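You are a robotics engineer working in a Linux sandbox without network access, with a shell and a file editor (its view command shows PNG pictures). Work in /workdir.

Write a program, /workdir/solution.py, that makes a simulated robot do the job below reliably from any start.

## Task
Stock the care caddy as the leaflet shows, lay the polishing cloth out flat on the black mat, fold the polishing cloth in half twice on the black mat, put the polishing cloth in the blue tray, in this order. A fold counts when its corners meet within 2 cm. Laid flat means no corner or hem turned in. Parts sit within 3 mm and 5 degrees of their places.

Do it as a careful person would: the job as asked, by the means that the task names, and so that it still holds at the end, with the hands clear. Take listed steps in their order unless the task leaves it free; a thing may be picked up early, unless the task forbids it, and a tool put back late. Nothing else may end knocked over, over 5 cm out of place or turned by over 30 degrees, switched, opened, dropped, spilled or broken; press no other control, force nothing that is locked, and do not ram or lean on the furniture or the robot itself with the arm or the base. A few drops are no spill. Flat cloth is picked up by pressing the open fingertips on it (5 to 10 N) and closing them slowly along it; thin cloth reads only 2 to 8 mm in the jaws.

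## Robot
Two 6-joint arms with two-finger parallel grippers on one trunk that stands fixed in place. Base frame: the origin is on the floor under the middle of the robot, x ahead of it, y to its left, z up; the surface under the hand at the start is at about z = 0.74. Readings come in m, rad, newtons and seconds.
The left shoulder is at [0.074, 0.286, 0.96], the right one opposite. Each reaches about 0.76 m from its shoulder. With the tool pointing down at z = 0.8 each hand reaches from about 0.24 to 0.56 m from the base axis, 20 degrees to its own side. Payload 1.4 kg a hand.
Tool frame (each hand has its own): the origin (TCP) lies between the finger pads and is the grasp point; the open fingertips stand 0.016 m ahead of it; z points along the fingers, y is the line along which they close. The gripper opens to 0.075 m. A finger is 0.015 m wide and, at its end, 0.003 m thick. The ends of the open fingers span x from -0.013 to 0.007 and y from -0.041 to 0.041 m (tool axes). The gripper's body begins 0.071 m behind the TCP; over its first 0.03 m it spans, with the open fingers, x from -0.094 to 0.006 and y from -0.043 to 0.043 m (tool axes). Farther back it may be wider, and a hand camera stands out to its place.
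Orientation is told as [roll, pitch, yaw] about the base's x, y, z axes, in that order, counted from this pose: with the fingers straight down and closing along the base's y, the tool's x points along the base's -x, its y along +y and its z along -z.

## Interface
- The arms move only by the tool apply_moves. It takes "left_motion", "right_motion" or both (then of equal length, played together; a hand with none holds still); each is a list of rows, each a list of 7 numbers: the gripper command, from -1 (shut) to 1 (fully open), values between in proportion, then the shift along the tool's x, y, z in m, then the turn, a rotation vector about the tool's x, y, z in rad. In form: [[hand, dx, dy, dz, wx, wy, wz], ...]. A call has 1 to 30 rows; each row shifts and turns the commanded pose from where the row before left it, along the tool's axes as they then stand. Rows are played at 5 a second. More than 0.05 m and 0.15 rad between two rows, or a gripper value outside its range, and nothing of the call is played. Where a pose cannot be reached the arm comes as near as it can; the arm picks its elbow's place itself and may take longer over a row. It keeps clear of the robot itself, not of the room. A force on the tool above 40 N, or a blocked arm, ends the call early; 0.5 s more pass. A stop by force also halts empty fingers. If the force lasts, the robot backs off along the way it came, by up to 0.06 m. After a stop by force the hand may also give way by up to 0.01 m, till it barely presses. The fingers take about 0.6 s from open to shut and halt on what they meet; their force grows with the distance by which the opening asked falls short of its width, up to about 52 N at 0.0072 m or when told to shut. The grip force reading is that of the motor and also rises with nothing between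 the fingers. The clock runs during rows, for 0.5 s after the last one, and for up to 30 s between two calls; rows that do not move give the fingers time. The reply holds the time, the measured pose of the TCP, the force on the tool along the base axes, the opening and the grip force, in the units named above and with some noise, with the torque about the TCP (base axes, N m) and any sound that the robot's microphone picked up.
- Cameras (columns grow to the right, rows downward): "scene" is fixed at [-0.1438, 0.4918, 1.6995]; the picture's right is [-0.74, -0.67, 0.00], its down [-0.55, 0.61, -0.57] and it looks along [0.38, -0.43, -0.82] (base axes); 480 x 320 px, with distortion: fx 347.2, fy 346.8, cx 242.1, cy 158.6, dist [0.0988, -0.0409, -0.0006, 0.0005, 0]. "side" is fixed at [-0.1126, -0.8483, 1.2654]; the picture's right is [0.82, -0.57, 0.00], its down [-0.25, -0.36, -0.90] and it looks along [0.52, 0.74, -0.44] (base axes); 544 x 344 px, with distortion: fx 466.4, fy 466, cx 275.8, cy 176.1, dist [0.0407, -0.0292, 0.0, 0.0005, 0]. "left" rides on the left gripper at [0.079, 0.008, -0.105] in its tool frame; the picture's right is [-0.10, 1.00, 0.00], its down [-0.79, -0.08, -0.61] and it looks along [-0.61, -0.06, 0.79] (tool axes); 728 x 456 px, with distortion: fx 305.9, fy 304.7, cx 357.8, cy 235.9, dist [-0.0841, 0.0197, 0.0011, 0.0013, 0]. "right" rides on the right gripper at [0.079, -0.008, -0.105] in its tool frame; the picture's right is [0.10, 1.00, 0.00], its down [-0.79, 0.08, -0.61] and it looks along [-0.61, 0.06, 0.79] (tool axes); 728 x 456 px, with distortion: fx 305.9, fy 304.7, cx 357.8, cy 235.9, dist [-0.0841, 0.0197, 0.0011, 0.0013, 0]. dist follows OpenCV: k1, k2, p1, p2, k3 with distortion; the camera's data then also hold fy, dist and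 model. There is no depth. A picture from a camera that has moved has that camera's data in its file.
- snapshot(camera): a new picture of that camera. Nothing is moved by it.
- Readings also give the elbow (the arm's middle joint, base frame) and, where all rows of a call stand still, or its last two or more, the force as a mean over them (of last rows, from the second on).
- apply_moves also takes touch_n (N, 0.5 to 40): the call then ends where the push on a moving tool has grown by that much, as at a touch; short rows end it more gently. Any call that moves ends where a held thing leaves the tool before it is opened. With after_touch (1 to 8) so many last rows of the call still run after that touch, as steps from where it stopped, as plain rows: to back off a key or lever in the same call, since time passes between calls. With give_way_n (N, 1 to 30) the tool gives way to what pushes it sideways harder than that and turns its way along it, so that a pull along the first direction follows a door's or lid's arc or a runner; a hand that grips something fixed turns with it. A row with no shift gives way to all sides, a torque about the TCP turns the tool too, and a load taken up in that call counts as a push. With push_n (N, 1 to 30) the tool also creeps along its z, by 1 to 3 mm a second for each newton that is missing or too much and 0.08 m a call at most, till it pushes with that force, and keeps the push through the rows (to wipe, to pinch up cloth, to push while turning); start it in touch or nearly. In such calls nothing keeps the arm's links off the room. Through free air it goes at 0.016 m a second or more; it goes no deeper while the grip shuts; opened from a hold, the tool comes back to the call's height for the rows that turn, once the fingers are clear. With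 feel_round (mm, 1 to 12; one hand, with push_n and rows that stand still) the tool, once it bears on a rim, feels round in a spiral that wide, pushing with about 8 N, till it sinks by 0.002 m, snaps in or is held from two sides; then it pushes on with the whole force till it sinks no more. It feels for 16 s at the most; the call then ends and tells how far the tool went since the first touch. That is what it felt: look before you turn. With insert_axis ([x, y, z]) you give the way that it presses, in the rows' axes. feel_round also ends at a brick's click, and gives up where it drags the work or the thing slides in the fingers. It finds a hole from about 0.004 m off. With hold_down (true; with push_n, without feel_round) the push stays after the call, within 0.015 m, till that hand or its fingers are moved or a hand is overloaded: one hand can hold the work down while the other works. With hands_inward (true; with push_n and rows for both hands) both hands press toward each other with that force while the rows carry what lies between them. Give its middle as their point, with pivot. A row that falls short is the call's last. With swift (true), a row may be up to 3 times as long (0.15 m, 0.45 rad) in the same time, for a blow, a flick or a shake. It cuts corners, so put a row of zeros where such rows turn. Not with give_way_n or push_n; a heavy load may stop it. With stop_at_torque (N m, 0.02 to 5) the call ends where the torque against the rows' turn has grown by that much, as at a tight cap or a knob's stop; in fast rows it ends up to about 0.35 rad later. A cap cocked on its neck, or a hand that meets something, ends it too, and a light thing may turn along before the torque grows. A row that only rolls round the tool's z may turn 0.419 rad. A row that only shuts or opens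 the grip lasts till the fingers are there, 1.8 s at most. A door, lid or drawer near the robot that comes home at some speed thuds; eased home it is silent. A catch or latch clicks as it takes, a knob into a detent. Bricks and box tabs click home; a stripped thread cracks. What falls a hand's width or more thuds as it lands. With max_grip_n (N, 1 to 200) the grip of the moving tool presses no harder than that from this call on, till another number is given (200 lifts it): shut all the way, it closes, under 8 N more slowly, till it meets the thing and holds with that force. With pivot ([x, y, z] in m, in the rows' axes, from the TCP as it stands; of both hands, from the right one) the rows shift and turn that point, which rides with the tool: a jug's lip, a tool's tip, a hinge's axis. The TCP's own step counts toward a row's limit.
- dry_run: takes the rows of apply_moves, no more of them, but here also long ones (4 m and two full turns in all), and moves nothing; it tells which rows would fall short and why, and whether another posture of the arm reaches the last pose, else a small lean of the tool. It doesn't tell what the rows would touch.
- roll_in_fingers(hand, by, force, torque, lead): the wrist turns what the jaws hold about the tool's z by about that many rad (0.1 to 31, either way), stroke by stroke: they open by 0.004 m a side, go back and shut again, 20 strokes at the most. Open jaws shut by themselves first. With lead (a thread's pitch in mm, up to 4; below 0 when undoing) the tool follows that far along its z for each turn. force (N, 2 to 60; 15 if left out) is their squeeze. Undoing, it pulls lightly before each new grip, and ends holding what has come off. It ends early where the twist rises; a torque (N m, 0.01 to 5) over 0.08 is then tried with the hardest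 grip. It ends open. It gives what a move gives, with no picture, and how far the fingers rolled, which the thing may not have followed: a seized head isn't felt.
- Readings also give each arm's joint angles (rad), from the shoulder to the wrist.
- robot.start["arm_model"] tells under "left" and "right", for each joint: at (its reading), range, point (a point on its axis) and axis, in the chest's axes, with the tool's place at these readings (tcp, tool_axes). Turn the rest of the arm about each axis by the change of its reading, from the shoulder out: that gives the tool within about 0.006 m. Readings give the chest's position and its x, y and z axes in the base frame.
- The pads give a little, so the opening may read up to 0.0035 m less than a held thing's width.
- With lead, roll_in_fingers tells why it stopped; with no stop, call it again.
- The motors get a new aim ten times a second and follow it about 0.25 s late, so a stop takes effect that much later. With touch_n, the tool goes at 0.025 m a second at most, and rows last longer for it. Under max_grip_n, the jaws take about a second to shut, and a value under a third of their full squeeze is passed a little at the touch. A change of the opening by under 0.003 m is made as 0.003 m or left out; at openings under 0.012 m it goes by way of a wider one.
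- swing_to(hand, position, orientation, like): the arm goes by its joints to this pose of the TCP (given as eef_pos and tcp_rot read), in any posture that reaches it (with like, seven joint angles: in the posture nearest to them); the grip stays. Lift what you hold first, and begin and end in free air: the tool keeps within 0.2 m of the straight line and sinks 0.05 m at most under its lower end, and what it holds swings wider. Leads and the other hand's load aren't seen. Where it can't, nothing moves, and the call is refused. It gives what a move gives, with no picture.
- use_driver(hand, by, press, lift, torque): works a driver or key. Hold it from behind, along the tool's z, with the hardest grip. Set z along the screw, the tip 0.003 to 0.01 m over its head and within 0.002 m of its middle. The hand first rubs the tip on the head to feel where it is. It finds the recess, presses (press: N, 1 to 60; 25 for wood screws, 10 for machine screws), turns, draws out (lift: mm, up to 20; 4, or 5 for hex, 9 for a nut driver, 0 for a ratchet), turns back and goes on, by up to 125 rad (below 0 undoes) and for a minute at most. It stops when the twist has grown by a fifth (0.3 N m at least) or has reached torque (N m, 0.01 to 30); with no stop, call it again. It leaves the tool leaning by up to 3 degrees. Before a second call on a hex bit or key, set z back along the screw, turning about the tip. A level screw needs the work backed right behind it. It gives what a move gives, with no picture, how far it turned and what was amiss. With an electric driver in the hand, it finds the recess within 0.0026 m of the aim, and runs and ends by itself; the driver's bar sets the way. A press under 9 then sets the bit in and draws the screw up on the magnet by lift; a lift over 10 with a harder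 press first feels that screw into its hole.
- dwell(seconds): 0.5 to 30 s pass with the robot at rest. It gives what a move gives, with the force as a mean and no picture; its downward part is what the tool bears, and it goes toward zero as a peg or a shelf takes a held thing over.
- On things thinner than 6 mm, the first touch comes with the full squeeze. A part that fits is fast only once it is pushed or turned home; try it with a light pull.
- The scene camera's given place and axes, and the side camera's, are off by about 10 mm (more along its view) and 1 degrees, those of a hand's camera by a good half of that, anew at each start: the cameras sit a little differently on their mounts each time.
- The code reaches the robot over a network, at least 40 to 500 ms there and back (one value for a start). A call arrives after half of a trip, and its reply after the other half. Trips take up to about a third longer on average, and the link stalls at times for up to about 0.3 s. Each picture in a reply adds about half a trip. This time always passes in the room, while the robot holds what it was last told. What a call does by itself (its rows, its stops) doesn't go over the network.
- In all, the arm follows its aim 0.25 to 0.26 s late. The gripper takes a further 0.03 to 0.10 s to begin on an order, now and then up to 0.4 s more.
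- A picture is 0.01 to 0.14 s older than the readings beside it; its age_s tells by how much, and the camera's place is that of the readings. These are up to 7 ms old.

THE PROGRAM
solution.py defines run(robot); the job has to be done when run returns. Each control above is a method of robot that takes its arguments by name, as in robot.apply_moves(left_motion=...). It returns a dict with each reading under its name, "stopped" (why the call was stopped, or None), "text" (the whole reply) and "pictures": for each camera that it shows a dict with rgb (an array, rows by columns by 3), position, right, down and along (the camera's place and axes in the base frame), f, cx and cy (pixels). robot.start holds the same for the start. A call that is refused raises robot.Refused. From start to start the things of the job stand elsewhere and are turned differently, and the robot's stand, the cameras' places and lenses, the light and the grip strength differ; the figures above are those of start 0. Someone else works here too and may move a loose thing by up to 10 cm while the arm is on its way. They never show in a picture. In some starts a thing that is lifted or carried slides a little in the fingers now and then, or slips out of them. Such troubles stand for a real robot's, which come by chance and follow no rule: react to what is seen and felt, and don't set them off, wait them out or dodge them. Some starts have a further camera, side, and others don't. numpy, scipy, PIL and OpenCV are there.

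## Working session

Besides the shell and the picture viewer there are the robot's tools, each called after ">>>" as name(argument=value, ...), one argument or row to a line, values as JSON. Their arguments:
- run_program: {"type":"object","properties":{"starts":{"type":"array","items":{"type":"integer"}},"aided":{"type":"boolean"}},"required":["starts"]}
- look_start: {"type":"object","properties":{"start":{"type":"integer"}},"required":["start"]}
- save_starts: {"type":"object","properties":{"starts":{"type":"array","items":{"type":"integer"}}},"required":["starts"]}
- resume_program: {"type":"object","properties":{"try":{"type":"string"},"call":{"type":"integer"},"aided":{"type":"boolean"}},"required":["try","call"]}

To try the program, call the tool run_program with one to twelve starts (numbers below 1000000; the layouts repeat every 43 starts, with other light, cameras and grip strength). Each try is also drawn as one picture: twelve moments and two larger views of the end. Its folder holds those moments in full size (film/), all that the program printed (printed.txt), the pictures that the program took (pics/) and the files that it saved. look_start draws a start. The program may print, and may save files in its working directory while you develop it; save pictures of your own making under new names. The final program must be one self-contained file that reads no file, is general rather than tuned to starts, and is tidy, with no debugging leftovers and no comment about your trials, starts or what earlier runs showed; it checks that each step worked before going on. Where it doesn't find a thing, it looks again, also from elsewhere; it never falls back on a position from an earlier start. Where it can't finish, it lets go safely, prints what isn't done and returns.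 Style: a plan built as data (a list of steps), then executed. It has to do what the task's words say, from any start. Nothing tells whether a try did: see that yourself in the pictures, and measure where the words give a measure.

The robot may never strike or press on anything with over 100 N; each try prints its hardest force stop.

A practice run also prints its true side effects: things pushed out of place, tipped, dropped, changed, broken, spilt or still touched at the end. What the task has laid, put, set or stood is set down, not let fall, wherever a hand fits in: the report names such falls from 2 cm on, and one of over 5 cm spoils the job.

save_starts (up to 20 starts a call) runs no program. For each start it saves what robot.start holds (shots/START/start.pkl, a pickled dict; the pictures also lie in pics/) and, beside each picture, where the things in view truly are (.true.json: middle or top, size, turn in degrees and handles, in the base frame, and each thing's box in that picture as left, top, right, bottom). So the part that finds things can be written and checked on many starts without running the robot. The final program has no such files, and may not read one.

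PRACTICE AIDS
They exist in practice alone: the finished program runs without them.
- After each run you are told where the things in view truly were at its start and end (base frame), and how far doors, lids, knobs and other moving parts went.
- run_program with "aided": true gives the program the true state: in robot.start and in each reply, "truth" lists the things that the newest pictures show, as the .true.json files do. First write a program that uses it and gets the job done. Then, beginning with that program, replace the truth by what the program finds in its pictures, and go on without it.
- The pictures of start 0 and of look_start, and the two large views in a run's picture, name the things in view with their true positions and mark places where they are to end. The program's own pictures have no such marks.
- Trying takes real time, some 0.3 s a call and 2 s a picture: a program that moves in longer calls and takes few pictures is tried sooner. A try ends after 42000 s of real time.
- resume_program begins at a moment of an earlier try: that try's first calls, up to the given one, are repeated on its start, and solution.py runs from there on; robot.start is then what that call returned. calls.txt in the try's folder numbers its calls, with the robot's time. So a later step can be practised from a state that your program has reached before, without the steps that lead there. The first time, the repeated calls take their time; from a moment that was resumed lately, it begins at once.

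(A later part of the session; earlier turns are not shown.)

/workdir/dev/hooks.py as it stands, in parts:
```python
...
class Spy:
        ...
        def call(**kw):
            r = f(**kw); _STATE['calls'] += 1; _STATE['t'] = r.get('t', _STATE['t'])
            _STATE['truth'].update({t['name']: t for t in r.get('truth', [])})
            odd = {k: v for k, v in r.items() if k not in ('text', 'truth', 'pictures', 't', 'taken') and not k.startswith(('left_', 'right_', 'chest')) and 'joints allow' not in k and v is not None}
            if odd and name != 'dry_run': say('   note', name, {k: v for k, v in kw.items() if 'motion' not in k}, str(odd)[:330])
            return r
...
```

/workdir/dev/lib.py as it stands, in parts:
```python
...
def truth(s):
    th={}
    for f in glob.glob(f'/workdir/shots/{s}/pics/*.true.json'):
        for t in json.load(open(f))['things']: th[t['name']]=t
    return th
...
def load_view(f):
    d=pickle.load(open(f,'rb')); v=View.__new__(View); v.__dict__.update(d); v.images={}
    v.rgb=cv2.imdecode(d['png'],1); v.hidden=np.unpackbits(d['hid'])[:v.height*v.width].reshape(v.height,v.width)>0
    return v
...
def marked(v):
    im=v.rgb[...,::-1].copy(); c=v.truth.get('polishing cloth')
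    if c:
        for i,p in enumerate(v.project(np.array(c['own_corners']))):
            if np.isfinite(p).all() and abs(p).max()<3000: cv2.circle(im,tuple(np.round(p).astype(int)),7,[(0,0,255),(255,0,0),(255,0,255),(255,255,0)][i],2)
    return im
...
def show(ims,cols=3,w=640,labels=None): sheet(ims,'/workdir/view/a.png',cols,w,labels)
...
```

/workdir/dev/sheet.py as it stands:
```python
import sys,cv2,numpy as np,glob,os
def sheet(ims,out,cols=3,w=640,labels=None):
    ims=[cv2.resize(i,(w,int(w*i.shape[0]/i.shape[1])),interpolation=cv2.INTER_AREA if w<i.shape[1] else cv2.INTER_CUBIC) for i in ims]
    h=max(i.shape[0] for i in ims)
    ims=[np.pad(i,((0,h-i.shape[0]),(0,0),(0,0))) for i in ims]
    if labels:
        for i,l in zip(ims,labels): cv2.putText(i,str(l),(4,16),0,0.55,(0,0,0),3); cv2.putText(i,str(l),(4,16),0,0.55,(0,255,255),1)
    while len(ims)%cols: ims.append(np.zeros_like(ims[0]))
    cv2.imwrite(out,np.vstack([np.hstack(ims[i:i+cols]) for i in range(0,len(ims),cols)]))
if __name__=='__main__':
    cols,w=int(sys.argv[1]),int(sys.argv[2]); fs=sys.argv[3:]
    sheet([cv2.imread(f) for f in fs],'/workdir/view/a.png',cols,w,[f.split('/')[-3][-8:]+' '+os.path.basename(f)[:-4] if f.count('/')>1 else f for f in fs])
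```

>>> run_program(
  starts=[0,2,23,5,9,11,16,1,8,10,13,31],
  aided=true,
)

```text
start 0: the program ran to its end; ended at 428 s after 282 calls; force stops 0; side effects: none; picture: runs/055_start0/film.png
truly, at the start (base frame, m): floor oil bottle middle [0.245, -0.443, 0.79], turned -50.0 degrees; beeswax jar middle [0.261, -0.24, 0.76], turned -5.0 degrees; felt buffer middle [0.305, -0.36, 0.764], turned 150.0 degrees; light stain pot middle [0.306, -0.436, 0.763], turned -168.0 degrees; dark stain pot middle [0.224, -0.334, 0.763], turned -3.0 degrees; polishing cloth middle [0.533, 0.367, 0.763], its own corners [[0.502, 0.348, 0.741], [0.568, 0.28, 0.741], [0.49, 0.31, 0.763], [0.569, 0.472, 0.741]], 20% lying open; black mat top [0.353, 0.03, 0.744], turned -90.0 degrees; tray top [0.276, 0.393, 0.744], turned -92.0 degrees; care caddy middle [0.423, -0.295, 0.753], turned -90.0 degrees; leaflet middle [0.667, -0.212, 0.873], turned -90.0 degrees; blue tray middle [0.276, 0.393, 0.75], turned -92.0 degrees; yellow plug middle [0.33, -0.58, 0.747], turned -90.0 degrees
truly, at the end (base frame, m): floor oil bottle middle [0.245, -0.443, 0.79], turned -50.0 degrees; beeswax jar middle [0.261, -0.24, 0.76], turned -5.0 degrees; felt buffer middle [0.305, -0.36, 0.764], turned 150.0 degrees; light stain pot middle [0.306, -0.436, 0.763], turned -168.0 degrees; dark stain pot middle [0.224, -0.334, 0.763], turned -3.0 degrees; polishing cloth middle [0.396, 0.007, 0.749], its own corners [[0.349, 0.148, 0.749], [0.345, -0.132, 0.745], [0.344, -0.134, 0.749], [0.347, 0.146, 0.751]], 45% lying open; black mat top [0.353, 0.03, 0.744], turned -90.0 degrees; tray top [0.276, 0.393, 0.744], turned -92.0 degrees; blue tray middle [0.276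, 0.393, 0.75], turned -92.0 degrees; care caddy middle [0.423, -0.295, 0.753], turned -90.0 degrees; leaflet middle [0.667, -0.212, 0.873], turned -90.0 degrees

start 2: the program ran to its end; ended at 253 s after 132 calls; force stops 0; side effects: none; picture: runs/055_start2/film.png
truly, at the start (base frame, m): floor oil bottle middle [0.287, -0.136, 0.79], turned -171.0 degrees; beeswax jar middle [0.266, -0.22, 0.76], turned -117.0 degrees; felt buffer middle [0.222, -0.304, 0.764], turned -170.0 degrees; light stain pot middle [0.348, -0.331, 0.763], turned 10.0 degrees; dark stain pot middle [0.208, -0.112, 0.763], turned 158.0 degrees; polishing cloth middle [0.549, 0.512, 0.766], its own corners [[0.507, 0.484, 0.741], [0.568, 0.4, 0.741], [0.494, 0.47, 0.759], [0.601, 0.571, 0.741]], 20% lying open; black mat top [0.353, 0.13, 0.744], turned -90.0 degrees; tray top [0.284, 0.485, 0.744], turned -99.0 degrees; care caddy middle [0.423, -0.195, 0.753], turned -90.0 degrees; blue tray middle [0.284, 0.485, 0.75], turned -99.0 degrees; leaflet middle [0.664, -0.119, 0.873], turned -91.0 degrees
truly, at the end (base frame, m): floor oil bottle middle [0.287, -0.136, 0.79], turned -171.0 degrees; beeswax jar middle [0.266, -0.22, 0.76], turned -117.0 degrees; felt buffer middle [0.222, -0.304, 0.764], turned -170.0 degrees; light stain pot middle [0.348, -0.331, 0.763], turned 10.0 degrees; dark stain pot middle [0.208, -0.112, 0.763], turned 158.0 degrees; polishing cloth middle [0.404, 0.108, 0.748], its own corners [[0.31, 0.025, 0.745], [0.537, -0.028, 0.745], [0.528, 0.238, 0.766], [0.266, 0.242, 0.746]], 85% lying open; black mat top [0.353, 0.13, 0.744], turned -90.0 degrees; tray top [0.284, 0.485, 0.744], turned -99.0 degrees; blue tray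 middle [0.284, 0.485, 0.75], turned -99.0 degrees; care caddy middle [0.423, -0.195, 0.753], turned -90.0 degrees; leaflet middle [0.664, -0.119, 0.873], turned -91.0 degrees

start 23: the program ran to its end; ended at 216 s after 129 calls; force stops 0; side effects: none; picture: runs/055_start23/film.png
truly, at the start (base frame, m): floor oil bottle middle [0.246, -0.345, 0.79], turned -121.0 degrees; beeswax jar middle [0.306, -0.458, 0.76], turned 75.0 degrees; felt buffer middle [0.271, -0.59, 0.764], turned 68.0 degrees; light stain pot middle [0.228, -0.51, 0.763], turned 67.0 degrees; dark stain pot middle [0.197, -0.606, 0.763], turned -174.0 degrees; polishing cloth middle [0.494, 0.247, 0.759], its own corners [[0.462, 0.207, 0.742], [0.538, 0.169, 0.741], [0.485, 0.202, 0.787], [0.511, 0.376, 0.742]], 26% lying open; black mat top [0.353, -0.12, 0.744], turned -90.0 degrees; tray top [0.31, 0.215, 0.744], turned -87.0 degrees; care caddy middle [0.423, -0.445, 0.753], turned -90.0 degrees; blue tray middle [0.31, 0.215, 0.75], turned -87.0 degrees; leaflet middle [0.657, -0.304, 0.873], turned -93.0 degrees; yellow plug middle [0.33, -0.73, 0.747], turned -90.0 degrees; yellow lead middle [0.231, -0.76, 0.743]
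truly, at the end (base frame, m): floor oil bottle middle [0.246, -0.345, 0.79], turned -121.0 degrees; beeswax jar middle [0.306, -0.458, 0.76], turned 75.0 degrees; felt buffer middle [0.271, -0.59, 0.764], turned 68.0 degrees; light stain pot middle [0.228, -0.51, 0.763], turned 67.0 degrees; dark stain pot middle [0.197, -0.606, 0.763], turned -174.0 degrees; polishing cloth middle [0.393, -0.102, 0.747], its own corners [[0.534, 0.035, 0.754], [0.258, 0.04, 0.745], [0.257, -0.241, 0.754], [0.532, -0.236, 0.748]], 93% lying open; black mat top [0.353, -0.12, 0.744], turned -90.0 degrees; tray top [0.31, 0.215, 0.744], turned -87.0 degrees; blue tray middle [0.31, 0.215, 0.75], turned -87.0 degrees; care caddy middle [0.423, -0.445, 0.753], turned -90.0 degrees; leaflet middle [0.657, -0.304, 0.873], turned -93.0 degrees

start 5: the program ran to its end; ended at 419 s after 223 calls; force stops 1, the hardest at 40 N; side effects: none; picture: runs/055_start5/film.png
truly, at the start (base frame, m): floor oil bottle middle [0.219, -0.456, 0.79], turned -174.0 degrees; beeswax jar middle [0.288, -0.432, 0.76], turned 9.0 degrees; felt buffer middle [0.3, -0.551, 0.764], turned -9.0 degrees; light stain pot middle [0.24, -0.352, 0.763], turned -49.0 degrees; dark stain pot middle [0.279, -0.297, 0.763], turned -172.0 degrees; polishing cloth middle [0.47, 0.301, 0.76], its own corners [[0.431, 0.285, 0.741], [0.487, 0.192, 0.741], [0.421, 0.252, 0.747], [0.538, 0.385, 0.743]], 22% lying open; black mat top [0.353, -0.07, 0.744], turned -90.0 degrees; tray top [0.283, 0.285, 0.744], turned -92.0 degrees; care caddy middle [0.423, -0.395, 0.753], turned -90.0 degrees; blue tray middle [0.283, 0.285, 0.75], turned -92.0 degrees; leaflet middle [0.679, -0.193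, 0.873], turned -100.0 degrees
truly, at the end (base frame, m): floor oil bottle middle [0.219, -0.456, 0.79], turned -174.0 degrees; beeswax jar middle [0.288, -0.432, 0.76], turned 9.0 degrees; felt buffer middle [0.3, -0.551, 0.764], turned -9.0 degrees; light stain pot middle [0.24, -0.352, 0.763], turned -49.0 degrees; dark stain pot middle [0.279, -0.297, 0.763], turned -172.0 degrees; polishing cloth middle [0.308, 0.296, 0.754], its own corners [[0.27, 0.207, 0.753], [0.261, 0.217, 0.745], [0.268, 0.212, 0.758], [0.267, 0.211, 0.756]], 22% lying open; black mat top [0.353, -0.07, 0.744], turned -90.0 degrees; tray top [0.283, 0.285, 0.744], turned -92.0 degrees; blue tray middle [0.283, 0.285, 0.75], turned -92.0 degrees; shipping label middle [0.323, 0.555, 0.815], turned -90.0 degrees; label feeder middle [0.349, 0.555, 0.777], turned -90.0 degrees; care caddy middle [0.423, -0.395, 0.753], turned -90.0 degrees; yellow plug middle [0.33, -0.68, 0.747], turned -90.0 degrees; yellow lead middle [0.231, -0.71, 0.743]; yellow plug middle [0.33, -0.74, 0.747], turned -90.0 degrees; gypsum cube middle [0.423, -0.748, 0.775], turned -90.0 degrees

start 9: the program ran to its end; ended at 286 s after 177 calls; force stops 0; side effects: none; picture: runs/055_start9/film.png
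truly, at the start (base frame, m): floor oil bottle middle [0.324, -0.547, 0.79], turned -156.0 degrees; beeswax jar middle [0.315, -0.471, 0.76], turned 107.0 degrees; felt buffer middle [0.333, -0.379, 0.764], turned -130.0 degrees; light stain pot middle [0.252, -0.58, 0.763], turned 94.0 degrees; dark stain pot middle [0.256, -0.387, 0.763], turned 142.0 degrees; polishing cloth middle [0.548, 0.21, 0.762], its own corners [[0.517, 0.223, 0.741], [0.555, 0.114, 0.741], [0.501, 0.158, 0.741], [0.605, 0.262, 0.741]], 19% lying open; black mat top [0.403, -0.12, 0.744], turned -90.0 degrees; tray top [0.329, 0.221, 0.744], turned -88.0 degrees; care caddy middle [0.473, -0.445, 0.753], turned -90.0 degrees; blue tray middle [0.329, 0.221, 0.75], turned -88.0 degrees
truly, at the end (base frame, m): floor oil bottle middle [0.324, -0.547, 0.79], turned -156.0 degrees; beeswax jar middle [0.315, -0.471, 0.76], turned 107.0 degrees; felt buffer middle [0.333, -0.379, 0.764], turned -130.0 degrees; light stain pot middle [0.252, -0.58, 0.763], turned 94.0 degrees; dark stain pot middle [0.256, -0.387, 0.763], turned 142.0 degrees; polishing cloth middle [0.386, -0.101, 0.751], its own corners [[0.342, -0.233, 0.745], [0.34, 0.031, 0.745], [0.337, 0.031, 0.753], [0.339, -0.228, 0.759]], 42% lying open; black mat top [0.403, -0.12, 0.744], turned -90.0 degrees; tray top [0.329, 0.221, 0.744], turned -88.0 degrees; blue tray middle [0.329, 0.221, 0.75], turned -88.0 degrees; care caddy middle [0.473, -0.445, 0.753], turned -90.0 degrees

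start 11: the program ran to its end; ended at 399 s after 306 calls; force stops 0; side effects: none; picture: runs/055_start11/film.png
truly, at the start (base frame, m): floor oil bottle middle [0.339, -0.159, 0.79], turned -101.0 degrees; beeswax jar middle [0.271, -0.266, 0.76], turned -94.0 degrees; felt buffer middle [0.279, -0.347, 0.764], turned -168.0 degrees; light stain pot middle [0.261, -0.174, 0.763], turned -137.0 degrees; dark stain pot middle [0.373, -0.358, 0.763], turned 6.0 degrees; polishing cloth middle [0.552, 0.415, 0.759], its own corners [[0.512, 0.406, 0.741], [0.52, 0.305, 0.741], [0.493, 0.383, 0.762], [0.637, 0.516, 0.742]], 24% lying open; black mat top [0.403, 0.08, 0.744], turned -90.0 degrees; tray top [0.357, 0.417, 0.744], turned -90.0 degrees; yellow lead middle [0.281, -0.56, 0.743]; yellow plug middle [0.38, -0.53, 0.747], turned -90.0 degrees; yellow plug middle [0.38, -0.59, 0.747], turned -90.0 degrees; gypsum cube middle [0.473, -0.598, 0.775], turned -90.0 degrees; red plug middle [0.38, -0.674, 0.747], turned -90.0 degrees; cement cube middle [0.473, -0.676, 0.775], turned -90.0 degrees; care caddy middle [0.473, -0.245, 0.753], turned -90.0 degrees; blue tray middle [0.357, 0.417, 0.75], turned -90.0 degrees
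truly, at the end (base frame, m): floor oil bottle middle [0.339, -0.159, 0.79], turned -101.0 degrees; beeswax jar middle [0.271, -0.266, 0.76], turned -94.0 degrees; felt buffer middle [0.279, -0.347, 0.764], turned -168.0 degrees; light stain pot middle [0.261, -0.174, 0.763], turned -137.0 degrees; dark stain pot middle [0.373, -0.358, 0.763], turned 6.0 degrees; polishing cloth middle [0.417, 0.04, 0.747], its own corners [[0.531, -0.114, 0.746], [0.565, 0.171, 0.745], [0.286, 0.19, 0.745], [0.286, -0.095, 0.745]], 93% lying open; black mat top [0.403, 0.08, 0.744], turned -90.0 degrees; tray top [0.357, 0.417, 0.744], turned -90.0 degrees; blue tray middle [0.357, 0.417, 0.75], turned -90.0 degrees; care caddy middle [0.473, -0.245, 0.753], turned -90.0 degrees

start 16: the program ran to its end; ended at 334 s after 233 calls; force stops 0; side effects: none; picture: runs/055_start16/film.png
truly, at the start (base frame, m): floor oil bottle middle [0.284, -0.37, 0.79], turned 11.0 degrees; beeswax jar middle [0.386, -0.521, 0.76], turned -122.0 degrees; felt buffer middle [0.316, -0.277, 0.764], turned 179.0 degrees; light stain pot middle [0.292, -0.46, 0.763], turned 91.0 degrees; dark stain pot middle [0.354, -0.451, 0.763], turned 8.0 degrees; polishing cloth middle [0.545, 0.357, 0.76], its own corners [[0.506, 0.346, 0.741], [0.556, 0.248, 0.741], [0.494, 0.32, 0.746], [0.612, 0.441, 0.742]], 21% lying open; black mat top [0.403, -0.02, 0.744], turned -90.0 degrees; tray top [0.335, 0.317, 0.744], turned -89.0 degrees; care caddy middle [0.473, -0.345, 0.753], turned -90.0 degrees; blue tray middle [0.335, 0.317, 0.75], turned -89.0 degrees; leaflet middle [0.7, -0.258, 0.873], turned -92.0 degrees
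truly, at the end (base frame, m): floor oil bottle middle [0.284, -0.37, 0.79], turned 11.0 degrees; beeswax jar middle [0.386, -0.521, 0.76], turned -122.0 degrees; felt buffer middle [0.316, -0.277, 0.764], turned 179.0 degrees; light stain pot middle [0.292, -0.46, 0.763], turned 91.0 degrees; dark stain pot middle [0.354, -0.451, 0.763], turned 8.0 degrees; polishing cloth middle [0.369, 0.331, 0.754], its own corners [[0.318, 0.255, 0.759], [0.317, 0.258, 0.757], [0.314, 0.252, 0.745], [0.323, 0.25, 0.751]], 22% lying open; black mat top [0.403, -0.02, 0.744], turned -90.0 degrees; tray top [0.335, 0.317, 0.744], turned -89.0 degrees; blue tray middle [0.335, 0.317, 0.75], turned -89.0 degrees; shipping label middle [0.373, 0.605, 0.815], turned -90.0 degrees; yellow plug middle [0.38, -0.63, 0.747], turned -90.0 degrees; yellow lead middle [0.281, -0.66, 0.743]; care caddy middle [0.473, -0.345, 0.753], turned -90.0 degrees; label feeder middle [0.399, 0.605, 0.777], turned -90.0 degrees; yellow plug middle [0.38, -0.69, 0.747], turned -90.0 degrees; gypsum cube middle [0.473, -0.698, 0.775], turned -90.0 degrees

start 1: the program ran to its end; ended at 434 s after 269 calls; force stops 0; side effects: none; picture: runs/055_start1/film.png
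truly, at the start (base frame, m): floor oil bottle middle [0.496, -0.47, 0.79], turned -82.0 degrees; beeswax jar middle [0.398, -0.307, 0.76], turned -86.0 degrees; felt buffer middle [0.374, -0.43, 0.764], turned 149.0 degrees; light stain pot middle [0.309, -0.308, 0.763], turned 63.0 degrees; dark stain pot middle [0.312, -0.244, 0.763], turned -3.0 degrees; polishing cloth middle [0.656, 0.312, 0.762], its own corners [[0.618, 0.295, 0.741], [0.689, 0.221, 0.741], [0.615, 0.256, 0.757], [0.686, 0.434, 0.741]], 21% lying open; black mat top [0.453, -0.02, 0.744], turned -90.0 degrees; tray top [0.409, 0.331, 0.744], turned -96.0 degrees; yellow lead middle [0.331, -0.66, 0.743]; yellow plug middle [0.43, -0.63, 0.747], turned -90.0 degrees; blue tray middle [0.409, 0.331, 0.75], turned -96.0 degrees; yellow plug middle [0.43, -0.69, 0.747], turned -90.0 degrees; care caddy middle [0.523, -0.345, 0.753], turned -90.0 degrees; gypsum cube middle [0.523, -0.698, 0.775], turned -90.0 degrees; red plug middle [0.43, -0.774, 0.747], turned -90.0 degrees; cement cube middle [0.523, -0.776, 0.775], turned -90.0 degrees
truly, at the end (base frame, m): floor oil bottle middle [0.496, -0.47, 0.79], turned -82.0 degrees; beeswax jar middle [0.398, -0.307, 0.76], turned -86.0 degrees; felt buffer middle [0.374, -0.43, 0.764], turned 149.0 degrees; light stain pot middle [0.309, -0.308, 0.763], turned 63.0 degrees; dark stain pot middle [0.312, -0.244, 0.763], turned -3.0 degrees; polishing cloth middle [0.174, 0.056, 0.058], its own corners [[0.125, 0.217, 0.049], [0.208, 0.084, 0.049], [0.18, -0.091, 0.047], [0.162, -0.024, 0.085]], 27% lying open; black mat top [0.453, -0.02, 0.744], turned -90.0 degrees; tray top [0.409, 0.331, 0.744], turned -96.0 degrees; blue tray middle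 [0.409, 0.331, 0.75], turned -96.0 degrees; shipping label middle [0.423, 0.605, 0.815], turned -90.0 degrees; label feeder middle [0.449, 0.605, 0.777], turned -90.0 degrees

start 8: the program ran to its end; ended at 417 s after 302 calls; force stops 0; side effects: none; picture: runs/055_start8/film.png
truly, at the start (base frame, m): floor oil bottle middle [0.314, -0.403, 0.79], turned -117.0 degrees; beeswax jar middle [0.422, -0.539, 0.76], turned 117.0 degrees; felt buffer middle [0.393, -0.356, 0.764], turned 5.0 degrees; light stain pot middle [0.314, -0.329, 0.763], turned 89.0 degrees; dark stain pot middle [0.355, -0.461, 0.763], turned -173.0 degrees; polishing cloth middle [0.61, 0.236, 0.764], its own corners [[0.577, 0.231, 0.741], [0.613, 0.154, 0.741], [0.541, 0.197, 0.779], [0.698, 0.308, 0.741]], 18% lying open; black mat top [0.453, -0.07, 0.744], turned -90.0 degrees; tray top [0.41, 0.253, 0.744], turned -87.0 degrees; care caddy middle [0.523, -0.395, 0.753], turned -90.0 degrees; blue tray middle [0.41, 0.253, 0.75], turned -87.0 degrees
truly, at the end (base frame, m): floor oil bottle middle [0.314, -0.403, 0.79], turned -117.0 degrees; beeswax jar middle [0.422, -0.539, 0.76], turned 117.0 degrees; felt buffer middle [0.393, -0.356, 0.764], turned 5.0 degrees; light stain pot middle [0.314, -0.329, 0.763], turned 89.0 degrees; dark stain pot middle [0.355, -0.461, 0.763], turned -173.0 degrees; polishing cloth middle [0.42, -0.047, 0.75], its own corners [[0.406, -0.183, 0.761], [0.368, -0.182, 0.745], [0.365, 0.091, 0.75], [0.358, 0.079, 0.753]], 46% lying open; black mat top [0.453, -0.07, 0.744], turned -90.0 degrees; tray top [0.41, 0.253, 0.744], turned -87.0 degrees; blue tray middle [0.41, 0.253, 0.75], turned -87.0 degrees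; care caddy middle [0.523, -0.395, 0.753], turned -90.0 degrees

start 10: the program ran to its end; ended at 189 s after 119 calls; force stops 0; side effects: none; picture: runs/055_start10/film.png
truly, at the start (base frame, m): floor oil bottle middle [0.415, -0.574, 0.79], turned 154.0 degrees; beeswax jar middle [0.33, -0.544, 0.76], turned 46.0 degrees; felt buffer middle [0.315, -0.364, 0.764], turned -82.0 degrees; light stain pot middle [0.391, -0.47, 0.763], turned 41.0 degrees; dark stain pot middle [0.294, -0.432, 0.763], turned -51.0 degrees; polishing cloth middle [0.607, 0.242, 0.761], its own corners [[0.564, 0.253, 0.741], [0.574, 0.16, 0.741], [0.548, 0.187, 0.785], [0.707, 0.316, 0.741]], 24% lying open; black mat top [0.453, -0.12, 0.744], turned -90.0 degrees; tray top [0.402, 0.21, 0.744], turned -79.0 degrees; blue tray middle [0.402, 0.21, 0.75], turned -79.0 degrees; yellow lead middle [0.331, -0.76, 0.743]; yellow plug middle [0.43, -0.73, 0.747], turned -90.0 degrees; care caddy middle [0.523, -0.445, 0.753], turned -90.0 degrees; yellow plug middle [0.43, -0.79, 0.747], turned -90.0 degrees
truly, at the end (base frame, m): floor oil bottle middle [0.415, -0.574, 0.79], turned 154.0 degrees; beeswax jar middle [0.33, -0.544, 0.76], turned 46.0 degrees; felt buffer middle [0.315, -0.364, 0.764], turned -82.0 degrees; light stain pot middle [0.391, -0.47, 0.763], turned 41.0 degrees; dark stain pot middle [0.294, -0.432, 0.763], turned -51.0 degrees; polishing cloth middle [0.421, -0.094, 0.75], its own corners [[0.372, 0.04, 0.75], [0.369, -0.228, 0.748], [0.37, -0.227, 0.75], [0.378, 0.035, 0.767]], 43% lying open; black mat top [0.453, -0.12, 0.744], turned -90.0 degrees; tray top [0.402, 0.21, 0.744], turned -79.0 degrees; blue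 tray middle [0.402, 0.21, 0.75], turned -79.0 degrees; care caddy middle [0.523, -0.445, 0.753], turned -90.0 degrees

start 13: the program ran to its end; ended at 340 s after 184 calls; force stops 0; side effects: none; picture: runs/055_start13/film.png
truly, at the start (base frame, m): floor oil bottle middle [0.373, -0.299, 0.79], turned 87.0 degrees; beeswax jar middle [0.413, -0.411, 0.76], turned 158.0 degrees; felt buffer middle [0.443, -0.312, 0.764], turned -15.0 degrees; light stain pot middle [0.325, -0.433, 0.763], turned 100.0 degrees; dark stain pot middle [0.359, -0.496, 0.763], turned 97.0 degrees; polishing cloth middle [0.658, 0.355, 0.761], its own corners [[0.626, 0.358, 0.741], [0.642, 0.261, 0.741], [0.606, 0.317, 0.756], [0.75, 0.443, 0.743]], 23% lying open; black mat top [0.503, -0.02, 0.744], turned -90.0 degrees; tray top [0.437, 0.3, 0.744], turned -84.0 degrees; yellow lead middle [0.381, -0.66, 0.743]; yellow plug middle [0.48, -0.63, 0.747], turned -90.0 degrees; blue tray middle [0.437, 0.3, 0.75], turned -84.0 degrees; yellow plug middle [0.48, -0.69, 0.747], turned -90.0 degrees; care caddy middle [0.573, -0.345, 0.753], turned -90.0 degrees; red plug middle [0.48, -0.774, 0.747], turned -90.0 degrees
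truly, at the end (base frame, m): floor oil bottle middle [0.373, -0.299, 0.79], turned 87.0 degrees; beeswax jar middle [0.413, -0.411, 0.76], turned 158.0 degrees; felt buffer middle [0.443, -0.312, 0.764], turned -15.0 degrees; light stain pot middle [0.325, -0.433, 0.763], turned 100.0 degrees; dark stain pot middle [0.359, -0.496, 0.763], turned 97.0 degrees; polishing cloth middle [0.478, -0.014, 0.747], its own corners [[0.358, -0.154, 0.754], [0.59, -0.164, 0.747], [0.616, 0.108, 0.762], [0.348, 0.127, 0.757]], 90% lying open; black mat top [0.503, -0.02, 0.744], turned -90.0 degrees; tray top [0.437, 0.3, 0.744], turned -84.0 degrees; blue tray middle [0.437, 0.3, 0.75], turned -84.0 degrees; care caddy middle [0.573, -0.345, 0.753], turned -90.0 degrees

start 31: the program ran to its end; ended at 305 s after 185 calls; force stops 0; side effects: none; picture: runs/055_start31/film.png
truly, at the start (base frame, m): floor oil bottle middle [0.402, -0.193, 0.79], turned 108.0 degrees; beeswax jar middle [0.538, -0.387, 0.76], turned -135.0 degrees; felt buffer middle [0.457, -0.274, 0.764], turned -87.0 degrees; light stain pot middle [0.346, -0.372, 0.763], turned 152.0 degrees; dark stain pot middle [0.325, -0.162, 0.763], turned -75.0 degrees; polishing cloth middle [0.611, 0.411, 0.758], its own corners [[0.573, 0.403, 0.741], [0.624, 0.319, 0.741], [0.551, 0.38, 0.741], [0.675, 0.527, 0.744]], 23% lying open; black mat top [0.503, 0.08, 0.744], turned -90.0 degrees; tray top [0.447, 0.4, 0.744], turned -96.0 degrees; yellow lead middle [0.381, -0.56, 0.743]; yellow plug middle [0.48, -0.53, 0.747], turned -90.0 degrees; yellow plug middle [0.48, -0.59, 0.747], turned -90.0 degrees; blue tray middle [0.447, 0.4, 0.75], turned -96.0 degrees; red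 plug middle [0.48, -0.674, 0.747], turned -90.0 degrees; gypsum cube middle [0.573, -0.598, 0.775], turned -90.0 degrees; care caddy middle [0.573, -0.245, 0.753], turned -90.0 degrees; cement cube middle [0.573, -0.676, 0.775], turned -90.0 degrees
truly, at the end (base frame, m): floor oil bottle middle [0.402, -0.193, 0.79], turned 108.0 degrees; beeswax jar middle [0.538, -0.387, 0.76], turned -135.0 degrees; felt buffer middle [0.457, -0.274, 0.764], turned -87.0 degrees; light stain pot middle [0.346, -0.372, 0.763], turned 152.0 degrees; dark stain pot middle [0.325, -0.162, 0.763], turned -75.0 degrees; polishing cloth middle [0.462, 0.053, 0.75], its own corners [[0.43, 0.191, 0.746], [0.425, 0.187, 0.746], [0.408, -0.08, 0.754], [0.411, -0.077, 0.752]], 42% lying open; black mat top [0.503, 0.08, 0.744], turned -90.0 degrees; tray top [0.447, 0.4, 0.744], turned -96.0 degrees; blue tray middle [0.447, 0.4, 0.75], turned -96.0 degrees; care caddy middle [0.573, -0.245, 0.753], turned -90.0 degrees; leaflet middle [0.792, -0.157, 0.873], turned -99.0 degrees
```

```bash
cd /workdir; cat > dev/ls.sh <<'E'
#!/bin/bash
# dev/ls.sh RUN [starts...]
r=$1; shift; cd /workdir/runs
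for d in $( [ $# -gt 0 ] && for s in "$@"; do echo ${r}_start$s; done || ls -d ${r}_start*); do echo "== $d"; grep -v "${X:-no plan\|note\|mat \[}" $d/log.txt | sed 's/np.float64//g; s/np.int64//g; s/ r[0-9]*\]/]/; s/STATE //; s/ t[0-9.]*\]/]/' | cut -c1-${N:-210}; done
E
chmod +x dev/ls.sh; dev/ls.sh 055 0 2 23 5 9 11
```

```text
== 055_start0
[19] S open 0.2 area 0.0181 
[20]   act drape 0.04 ['-']
[35] S0 open 0.33 area 0.0255 
[37]   act hang 0.07 ['-', '-', 0.24]
[66] S1 open 0.75 area 0.0603 
[67]   act hang 0.62 ['1', '0', 0.24]
[94] S2 open 0.65 area 0.0546 
[95]   act hang 0.6 ['2', '3', 0.24]
[118] S3 open 0.96 area 0.0793 sides [277,285,280,288] miss [0,4,5,28] fill 0.964 yaw 5 off [-9,13] true [7,-5,-6,48] z [9,10,1,1]
[118]   act untuck ((3),)
[145] S4 open 0.95 area 0.0791 sides [285,283,279,280] miss [2,6,7,20] fill 0.961 yaw 6 off [-12,9] true [9,-4,-5,49] z [8,10,1,1]
[145]   act tauten ()
[175] S5 open 0.98 area 0.0800 sides [281,285,280,284] miss [1,-1,3,20] fill 0.955 yaw 1 off [11,0] true [10,-10,-8,46] z [7,6,1,1]
[175]   act turn_out ((3),)
[189] S6 open 0.99 area 0.0813 sides [283,285,284,288] miss [1,-1,1,22] fill 0.965 yaw 1 off [8,2] true [10,-8,-10,48] z [7,6,1,1]
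[190]   act hang 0.85 ['1', '0', 0.24]
[217] S7 open 0.94 area 0.0777 sides [278,282,270,286] miss [3,-1,5,20] fill 0.956 yaw 2 off [13,-5] true [11,-8,-7,46] z [5,5,6,1]
[217]   act untuck ((3),)
[245] S8 open 0.97 area 0.0796 sides [284,288,278,279] miss [3,2,10,3] fill 0.974 yaw 1 off [5,2] true [12,-7,-3,7] z [5,6,6,1]
[245] FLAT 9
[247]   team [((1.0), -74), ((0.11), -269)]
[265] F1 open 0.51 area 0.0430 sides [149,292,144,291] miss [3,4,4,6] fill 0.978 yaw 1 off [8,1] MEET {21:2,30:1}
[279] HINDERED F2 the cloth is not where it was seen
[282] F2 open 0.45 area 0.0375 sides [191,128,170,339] miss [42,-38,-25,32] fill 0.795 yaw 3 off [16,-2] MEET {21:2,30:2}
== 055_start2
[19] S open 0.2 area 0.0164 
[20]   act drape 0.05 ['-']
[37] HINDERED S0 the cloth did not come up in the fingers
[44] S0 open 0.21 area 0.0174 
[45]   act drape 0.05 ['1']
[62] S1 open 0.53 area 0.0426 
[63]   act hang 0.3 ['1', '3', 0.3]
[84] S2 open 0.66 area 0.0538 
[85]   act hang 0.42 ['1', '2', 0.24]
[106] S3 open 0.84 area 0.0697 
[107]   act hang 0.11 ['1', '2', 0.24]
[132] ERROR File "solution.py", line 2560, in run | File "solution.py", line 2550, in cloth_job | File "solution.py", line 2542, in attempt | File "solution.py", line 1398, in find | File "solution.py", line 13
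== 055_start23
[21] S open 0.26 area 0.0208 
[22]   act drape 0.04 ['3']
[37] S0 open 0.34 area 0.0275 
[38]   act hang 0.38 ['3', '-', 0.24]
[60] S1 open 0.33 area 0.0263 
[61]   act drape 0.08 ['1']
[77] S2 open 0.4 area 0.0336 
[78]   act hang 0.38 ['-', '1', 0.3]
[100] S3 open 0.56 area 0.0458 
[101]   act hang 0.52 ['3', '0', 0.24]
[129] ERROR File "solution.py", line 2560, in run | File "solution.py", line 2550, in cloth_job | File "solution.py", line 2542, in attempt | File "solution.py", line 1398, in find | File "solution.py", line 13
== 055_start5
[21] S open 0.22 area 0.0165 
[22]   act drape 0.05 ['3']
[39] S0 open 0.38 area 0.0297 
[40]   act drape 0.09 ['-']
[57] S1 open 0.42 area 0.0328 
[58]   act hang 0.44 ['3', '0', 0.24]
[77] S2 open 0.86 area 0.0721 sides [260,248,274,298] miss [6,0,2,28] fill 0.897 yaw 6 off [1,-12] true [-7,7,16,31] z [5,10,7,16]
[77]   act tauten ()
[109] S3 open 0.97 area 0.0777 sides [275,278,276,280] miss [-2,1,-1,3] fill 0.935 yaw 1 off [-4,-4] true [-14,0,11,7] z [5,2,12,17]
[109]   act tauten ()
[140] S4 open 0.98 area 0.0788 sides [278,278,277,283] miss [0,0,-1,3] fill 0.935 yaw 2 off [-3,0] true [-15,4,8,6] z [4,2,9,17]
[140] FLAT 5
[141]   team [((0.1), -88), ((0.12), -268)]
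[159] F1 open 0.52 area 0.0431 sides [152,289,140,298] miss [12,0,2,5] fill 0.938 yaw 4 off [-22,-3] MEET {10:25,32:25}
[183]   jaw 0.0034
[190] F2 open 0.26 area 0.0208 sides [147,130,146,156] miss [6,4,6,8] fill 0.908 yaw 3 off [-8,43] MEET {10:36,20:2,21:35,30:2,31:39,32:5}
[203] Q open 0.25 area 0.0201 sides [140,135,149,146] miss [5,4,8,8] fill 0.909 yaw 2 off [-7,43] MEET {10:36,20:3,21:35,30:1,31:36,32:2}
[223] T open 0.22 area 0.0186 sides [137,109,147,156] miss [9,1,2,11] fill 0.851 yaw 14 off [-72,350] MEET {10:13,20:5,21:8,30:5,31:8,32:1}
[223] in tray [113,90] 0.785
== 055_start9
[21] S open 0.19 area 0.0153 
[22]   act drape 0.06 ['-']
[38] S0 open 0.37 area 0.0291 
[39]   act hang 0.25 ['3', '1', 0.24]
[59] S1 open 0.49 area 0.0402 
[60]   act hang 0.58 ['0', '1', 0.24]
[81] S2 open 0.92 area 0.0762 sides [271,280,275,276] miss [9,-1,-2,3] fill 0.940 yaw -1 off [6,9] true [7,2,-3,5] z [14,18,10,6]
[81]   act tauten ()
[110] S3 open 0.95 area 0.0771 sides [273,287,280,271] miss [3,3,7,-1] fill 0.897 yaw -1 off [5,4] true [0,4,-6,3] z [12,16,3,6]
[110]   act tauten ()
[141] S4 open 0.99 area 0.0804 sides [282,290,281,277] miss [0,3,3,-1] fill 0.947 yaw 0 off [0,1] true [0,3,-4,0] z [10,12,4,5]
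[141] FLAT 5
[142]   team [((0.09), -90), ((0.14), -270)]
[158] F1 open 0.5 area 0.0434 sides [146,294,149,289] miss [2,4,4,3] fill 0.991 yaw -0 off [-48,-1] MEET {21:3,30:6}
[174] HINDERED F2 the cloth is not where it was seen
[177] F2 open 0.42 area 0.0346 sides [156,158,165,269] miss [13,-15,-19,20] fill 0.744 yaw -1 off [-34,0] MEET {21:3,30:5}
== 055_start11
[19] S open 0.24 area 0.0202 
[20]   act drape 0.05 ['-']
[35] S0 open 0.41 area 0.0327 
[36]   act hang 0.29 ['-', '1', 0.3]
[58] S1 open 0.7 area 0.0574 
[59]   act hang 0.74 ['0', '1', 0.24]
[90] S2 open 0.9 area 0.0740 sides [265,300,282,246] miss [3,13,9,11] fill 0.905 yaw -2 off [15,5] true [14,13,4,6] z [3,11,2,1]
[90]   act tauten ()
[121] S3 open 0.91 area 0.0755 sides [271,298,282,247] miss [9,9,5,1] fill 0.921 yaw -1 off [17,-4] true [14,10,6,-5] z [1,3,1,1]
[121]   act tauten ()
[150] S4 open 0.91 area 0.0754 sides [281,290,277,247] miss [11,10,-1,0] fill 0.916 yaw 1 off [2,-21] true [16,14,1,-5] z [1,3,1,1]
[150]   act untuck ((0),)
[181] S5 open 0.92 area 0.0763 sides [276,286,283,260] miss [22,7,-2,3] fill 0.921 yaw 5 off [-10,-35] true [19,11,-1,-2] z [10,3,1,1]
[181]   act turn_out ((0),)
[197] S6 open 0.94 area 0.0782 sides [279,287,281,269] miss [21,4,-1,0] fill 0.932 yaw 5 off [-12,-38] true [13,8,1,-4] z [-3,2,1,1]
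[201]   act hang 0.72 ['1', '2', 0.24]
[221] HINDERED S7 the cloth did not come up in the fingers
[227] S7 open 0.94 area 0.0781 sides [279,287,281,269] miss [20,4,-1,1] fill 0.935 yaw 5 off [-12,-38] true [13,8,1,-4] z [-3,2,1,1]
[227]   act untuck ((0),)
[260] S8 open 0.93 area 0.0756 sides [274,294,281,251] miss [9,9,2,1] fill 0.915 yaw 4 off [-26,-51] true [1,11,2,-5] z [-3,1,1,1]
[260]   act tauten ()
[291] S9 open 0.99 area 0.0822 sides [284,289,284,284] miss [1,2,3,2] fill 0.964 yaw 1 off [-5,-15] true [-3,6,4,-2] z [1,3,1,1]
[291] FLAT 10
[292]   team [((0.12), -89), ((0.1), -269)]
[301] HINDERED F1 the cloth did not come up in the fingers
[306] F1 open 0.93 area 0.0775 sides [249,290,284,290] miss [1,0,7,7] fill 0.927 yaw -3 off [1,-19] MEET {}
```

```bash
cd /workdir && dev/ls.sh 055 16 1 8 10 13 31
```

```text
== 055_start16
[19] S open 0.21 area 0.0176 
[20]   act drape 0.04 ['-']
[39] HINDERED S0 the cloth did not come up in the fingers
[46] S0 open 0.21 area 0.0165 
[47]   act drape 0.03 ['1']
[64] S1 open 0.29 area 0.0231 
[71]   act hang 0.07 ['1', '3', 0.24]
[96] S2 open 0.52 area 0.0420 
[97]   act hang 0.5 ['0', '3', 0.24]
[118] S3 open 0.94 area 0.0772 sides [280,272,274,283] miss [8,1,-4,6] fill 0.955 yaw -4 off [8,8] true [-3,-5,3,7] z [1,1,5,1]
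[118]   act tauten ()
[148] S4 open 1.0 area 0.0824 sides [286,288,286,283] miss [1,2,-1,0] fill 0.975 yaw 1 off [2,0] true [-9,-3,9,1] z [1,1,6,1]
[148] FLAT 5
[150]   team [((0.11), -89), ((1.0), 76)]
[167] F1 open 0.52 area 0.0425 sides [144,292,147,289] miss [5,4,4,3] fill 0.990 yaw 1 off [-40,-2] MEET {10:2,32:3}
[190]   jaw 0.0048
[197] F2 open 0.26 area 0.0206 sides [145,139,143,145] miss [4,7,0,3] fill 0.963 yaw 7 off [-37,56] MEET {10:5,20:8,21:3,30:8,31:11,32:12}
[212] Q open 0.25 area 0.0196 sides [138,143,146,132] miss [0,9,2,4] fill 0.942 yaw 10 off [-34,56] MEET {10:4,20:4,21:0,30:13,31:9,32:9}
[233] T open 0.22 area 0.0183 sides [127,113,150,161] miss [16,-4,0,6] fill 0.851 yaw 7 off [-53,342] MEET {10:3,20:5,21:6,30:7,31:10,32:9}
[233] in tray [109,96] 0.78
== 055_start1
[19] S open 0.21 area 0.0191 
[20]   act drape 0.06 ['-']
[34] S0 open 0.4 area 0.0320 
[35]   act hang 0.5 ['-', '0', 0.24]
[54] S1 open 0.77 area 0.0626 
[55]   act hang 0.68 ['-', '3', 0.24]
[84] S2 open 0.81 area 0.0662 
[85]   act hang 0.12 ['-', '-', 0.24]
[105] S3 open 0.78 area 0.0642 
[106]   act hang 0.66 ['-', '0', 0.24]
[135] S4 open 0.71 area 0.0578 
[136]   act hang 0.65 ['-', '1', 0.24]
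[157] S5 open 0.79 area 0.0653 
[162]   act hang 0.44 ['-', '0', 0.24]
[183] S6 open 0.79 area 0.0642 
[187]   act hang 0.55 ['-', '1', 0.24]
[206] S7 open 0.85 area 0.0693 
[213]   act hang 0.52 ['-', '0', 0.24]
[269] ERROR File "solution.py", line 2560, in run | File "solution.py", line 2550, in cloth_job | File "solution.py", line 2542, in attempt | File "solution.py", line 1401, in find
== 055_start8
[19] S open 0.18 area 0.0156 
[20]   act drape 0.06 ['1']
[37] S0 open 0.51 area 0.0397 
[38]   act hang 0.55 ['-', '-', 0.24]
[57] S1 open 0.69 area 0.0560 
[61]   act hang 0.26 ['-', '0', 0.3]
[81] S2 open 0.52 area 0.0418 
[82]   act hang 0.49 ['0', '3', 0.24]
[103] S3 open 0.95 area 0.0782 sides [279,282,272,284] miss [7,15,4,-6] fill 0.951 yaw 1 off [-1,9] true [7,30,2,-3] z [16,11,1,11]
[103]   act untuck ((1),)
[131] S4 open 0.96 area 0.0784 sides [275,282,282,280] miss [7,11,7,-4] fill 0.952 yaw -1 off [2,3] true [8,26,4,-6] z [16,12,1,8]
[131]   act tauten ()
[162] S5 open 0.95 area 0.0780 sides [276,281,279,275] miss [2,11,0,-7] fill 0.928 yaw -2 off [6,-6] true [3,27,-2,-7] z [17,12,1,7]
[162]   act turn_out ((1),)
[176] S6 open 0.96 area 0.0805 sides [279,281,285,285] miss [4,10,1,0] fill 0.947 yaw -2 off [11,-14] true [4,23,-2,-2] z [17,14,1,5]
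[177]   act hang 0.67 ['1', '2', 0.24]
[208] S7 open 0.9 area 0.0739 sides [260,262,272,292] miss [12,3,4,5] fill 0.901 yaw 6 off [14,-4] true [10,24,-2,0] z [15,9,6,4]
[208]   act tauten ()
[238] S8 open 0.91 area 0.0752 sides [268,278,277,267] miss [0,8,4,-10] fill 0.901 yaw -1 off [7,-8] true [1,24,0,-9] z [15,10,4,8]
[238]   act tauten ()
[266] S9 open 0.96 area 0.0799 sides [280,285,281,278] miss [4,10,2,-6] fill 0.966 yaw 1 off [10,-4] true [3,23,1,-8] z [12,11,5,5]
[266] FLAT 10
[267]   team [((0.1), -89), ((0.13), -269)]
[285] F1 open 0.52 area 0.0428 sides [152,287,139,295] miss [10,1,0,5] fill 0.922 yaw -2 off [-22,0] MEET {10:31,32:13}
[299] HINDERED F2 the cloth is not where it was seen
[302] F2 open 0.46 area 0.0368 sides [197,128,158,317] miss [51,-31,-27,14] fill 0.769 yaw 6 off [-8,-1] MEET {10:38,32:13}
== 055_start10
[19] S open 0.24 area 0.0199 
[20]   act drape 0.04 ['2']
[37] S0 open 0.27 area 0.0208 
[38]   act hang 0.07 ['-', '3', 0.24]
[61] S1 open 0.85 area 0.0706 sides [277,286,225,282] miss [10,9,5,-5] fill 0.913 yaw -1 off [-27,20] true [15,4,-3,37] z [1,1,1,7]
[62]   act hang 0.65 ['1', '0', 0.24]
[83] S2 open 0.94 area 0.0781 sides [277,276,276,287] miss [5,3,-3,4] fill 0.950 yaw 1 off [15,-7] true [11,-3,-8,5] z [3,2,8,8]
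[83] FLAT 3
[84]   team [((0.09), -89), ((0.14), -269)]
[102] F1 open 0.5 area 0.0426 sides [146,291,146,290] miss [5,2,3,5] fill 0.970 yaw -2 off [-16,3] MEET {21:0,30:6}
[116] HINDERED F2 the cloth is not where it was seen
[119] F2 open 0.43 area 0.0358 sides [145,199,164,274] miss [8,-1,-18,24] fill 0.792 yaw -4 off [-2,2] MEET {21:1,30:7}
== 055_start13
[19] S open 0.23 area 0.0174 
[20]   act drape 0.04 ['1']
[41] HINDERED S0 the cloth did not come up in the fingers
[48] S0 open 0.24 area 0.0181 
[49]   act drape 0.02 ['-']
[80] S1 open 0.22 area 0.0164 
[81]   act drape 0.06 ['-']
[98] S2 open 0.46 area 0.0366 
[99]   act hang 0.26 ['3', '-', 0.24]
[119] S3 open 0.57 area 0.0459 
[120]   act hang 0.64 ['1', '2', 0.24]
[142] S4 open 0.97 area 0.0802 sides [277,284,284,287] miss [4,0,7,15] fill 0.967 yaw 2 off [2,-11] true [1,-1,14,12] z [11,2,18,19]
[142]   act untuck ((3),)
[169] S5 open 0.99 area 0.0808 sides [283,283,283,285] miss [4,0,5,7] fill 0.972 yaw 1 off [-7,-4] true [2,-1,12,4] z [10,2,18,16]
[169] FLAT 6
[170]   team [((0.11), -89), ((0.12), -269)]
[179] HINDERED F1 the cloth did not come up in the fingers
[184] F1 open 0.9 area 0.0741 sides [239,284,280,288] miss [4,-1,10,12] fill 0.906 yaw -2 off [4,-12] MEET {}
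== 055_start31
[21] S open 0.23 area 0.0171 
[23]   act drape 0.08 ['-']
[37] S0 open 0.49 area 0.0382 
[38]   act hang 0.47 ['-', '-', 0.24]
[59] S1 open 0.68 area 0.0566 
[60]   act hang 0.44 ['0', '-', 0.24]
[91] S2 open 0.87 area 0.0687 
[92]   act hang 0.54 ['3', '0', 0.24]
[125] S3 open 0.83 area 0.0696 
[126]   act hang 0.65 ['2', '1', 0.24]
[148] S4 open 0.96 area 0.0791 sides [279,286,277,279] miss [-6,4,3,4] fill 0.968 yaw 0 off [0,-9] true [2,4,-6,3] z [9,1,3,1]
[148] FLAT 5
[149]   team [((0.13), -90), ((0.11), -270)]
[168] F1 open 0.5 area 0.0421 sides [144,292,143,289] miss [1,3,3,6] fill 0.984 yaw -3 off [-28,-4] MEET {10:7,32:5}
[182] HINDERED F2 the cloth is not where it was seen
[185] F2 open 0.42 area 0.0348 sides [168,141,161,279] miss [23,-22,-22,19] fill 0.742 yaw -5 off [-11,-6] MEET {10:6,32:4}
```

```bash
cd /workdir && grep -h ERROR runs/055_start{2,23,1}/log.txt; sed -n '1398p;1401p' solution.py; cat dev/seq.py dev/xs.py dev/sv.py; ls runs/055_start0/views | tail -12
```

```text
[132 t252.2 r1071] ERROR File "solution.py", line 2560, in run | File "solution.py", line 2550, in cloth_job | File "solution.py", line 2542, in attempt | File "solution.py", line 1398, in find | File "solution.py", line 1379, in look_round | File "solution.py", line 1131, in look_at | File "solution.py", line 1024, in stance
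[129 t215.3 r1020] ERROR File "solution.py", line 2560, in run | File "solution.py", line 2550, in cloth_job | File "solution.py", line 2542, in attempt | File "solution.py", line 1398, in find | File "solution.py", line 1379, in look_round | File "solution.py", line 1131, in look_at | File "solution.py", line 1024, in stance
[269 t433.3 r2192] ERROR File "solution.py", line 2560, in run | File "solution.py", line 2550, in cloth_job | File "solution.py", line 2542, in attempt | File "solution.py", line 1401, in find
                self.seen = self.look_round(place, views * on_mat)
        raise Trouble("the polishing cloth was not found")
from lib import *
run=sys.argv[1]; ims=[];labs=[]; N=int(os.environ.get('N',8))
for s in sys.argv[2:]:
    vs=views(f'runs/{run}_start{s}','over'); row=[]
    for a,b in zip(vs[::2],vs[1::2]): row.append((drawtop([a,b],a.mat,0.26),f'{s}:{a.name[:3]} {a.truth["polishing cloth"]["lies_open"]}'))
    row=row[:N]+[(np.zeros((521,521,3),np.uint8),'')]*(N-len(row))
    ims+=[r[0] for r in row]; labs+=[r[1] for r in row]
show(ims,int(os.environ.get('C',N)),int(os.environ.get('W',250)),labs)
"""xs.py RUN... : close views tagged x..., and the last overview"""
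from lib import *
ims=[];labs=[]; W=int(os.environ.get('W',330))
for r in sys.argv[1:]:
    run=glob.glob(f'runs/{r}_start*')[0] if '_' not in r else f'runs/{r}'
    for v in views(run,os.environ.get('T','x')):
        p=v.project(tips_of(v.tool)); im=marked(v); y0=int(np.clip(p[1]-170,0,v.height-300)); x0=int(p[0]-170)
        ims.append(im[y0:y0+300,x0:x0+340][::-1,::-1].copy()); labs.append(f'{r} {v.tag} {v.side[0]}')
    vs=views(run,'over')
    for a,b in zip(vs[::2],vs[1::2]): ims.append(drawtop([a,b],a.mat,0.22,tips=False)); labs.append(r)
show(ims,int(os.environ.get('C',5)),W,labs)
"""sv.py run:from:to ... : crops round the tool"""
from lib import *
ims=[];labs=[]
for a in sys.argv[1:]:
    r,lo,hi=a.split(':')
    for v in views('runs/'+r):
        if int(lo)<=int(v.name.split('_')[0])<=int(hi) and str(v.tag).startswith(os.environ.get('T','')):
            p=v.project(v.tool[:3,3]); x0=int(p[0]-150); y0=max(0,int(p[1]-150))
            t=min((v.truth[q.name] for q in PARTS if q.name in v.truth), key=lambda t: np.linalg.norm(np.array(t['centre'])-v.tool[:3,3])); off=(np.array(t['centre'])-v.truth['care caddy']['centre'])[:2]-HOLES[t['name']][:2]
            im=v.rgb[...,::-1] if os.environ.get('F') else v.rgb[y0:y0+280,x0:x0+300,::-1]
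            ims.append(im[::-1,::-1].copy()); labs.append(f"{v.name[:3]} {v.tag[:6]} {(off*1000).round().astype(int).tolist()} z{t['foot_top_z'][0]} t{t['tilt']}")
show(ims,int(os.environ.get('C',6)),int(os.environ.get('W',310)),labs)
220_left.pkl
234_left.pkl
244_left.pkl
245_right.pkl
249_left.pkl
250_right.pkl
264_left.pkl
265_right.pkl
268_left.pkl
279_left.pkl
281_left.pkl
282_right.pkl
```

```bash
cd /workdir && cat > dev/vv.py <<'E'
"""vv.py run_start:call[:to] ... : full views, upright"""
from lib import *
ims=[];labs=[]
for a in sys.argv[1:]:
    r,*n=a.split(':'); lo=int(n[0]); hi=int(n[-1])
    for f in sorted(glob.glob(f'runs/{r}/views/*.pkl'),key=lambda f:int(os.path.basename(f).split('_')[0])):
        if lo<=int(os.path.basename(f).split('_')[0])<=hi:
            v=load_view(f)
            if not str(v.tag).startswith(os.environ.get('T','')): continue
            im=marked(v) if v.truth.get('polishing cloth') else v.rgb[...,::-1].copy()
            if os.environ.get('HID'): im[v.hidden]//=2
            ims.append(im[::-1,::-1].copy()); labs.append(f"{r[4:]} {v.name} {v.tag}")
show(ims,int(os.environ.get('C',3)),int(os.environ.get('W',560)),labs)
E
HID=1 ./py dev/vv.py 055_start0:268:279 055_start9:174 055_start10:116 055_start31:182 055_start8:299 055_start16:180:186 055_start5:170:178
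```

```text
(no output)
```

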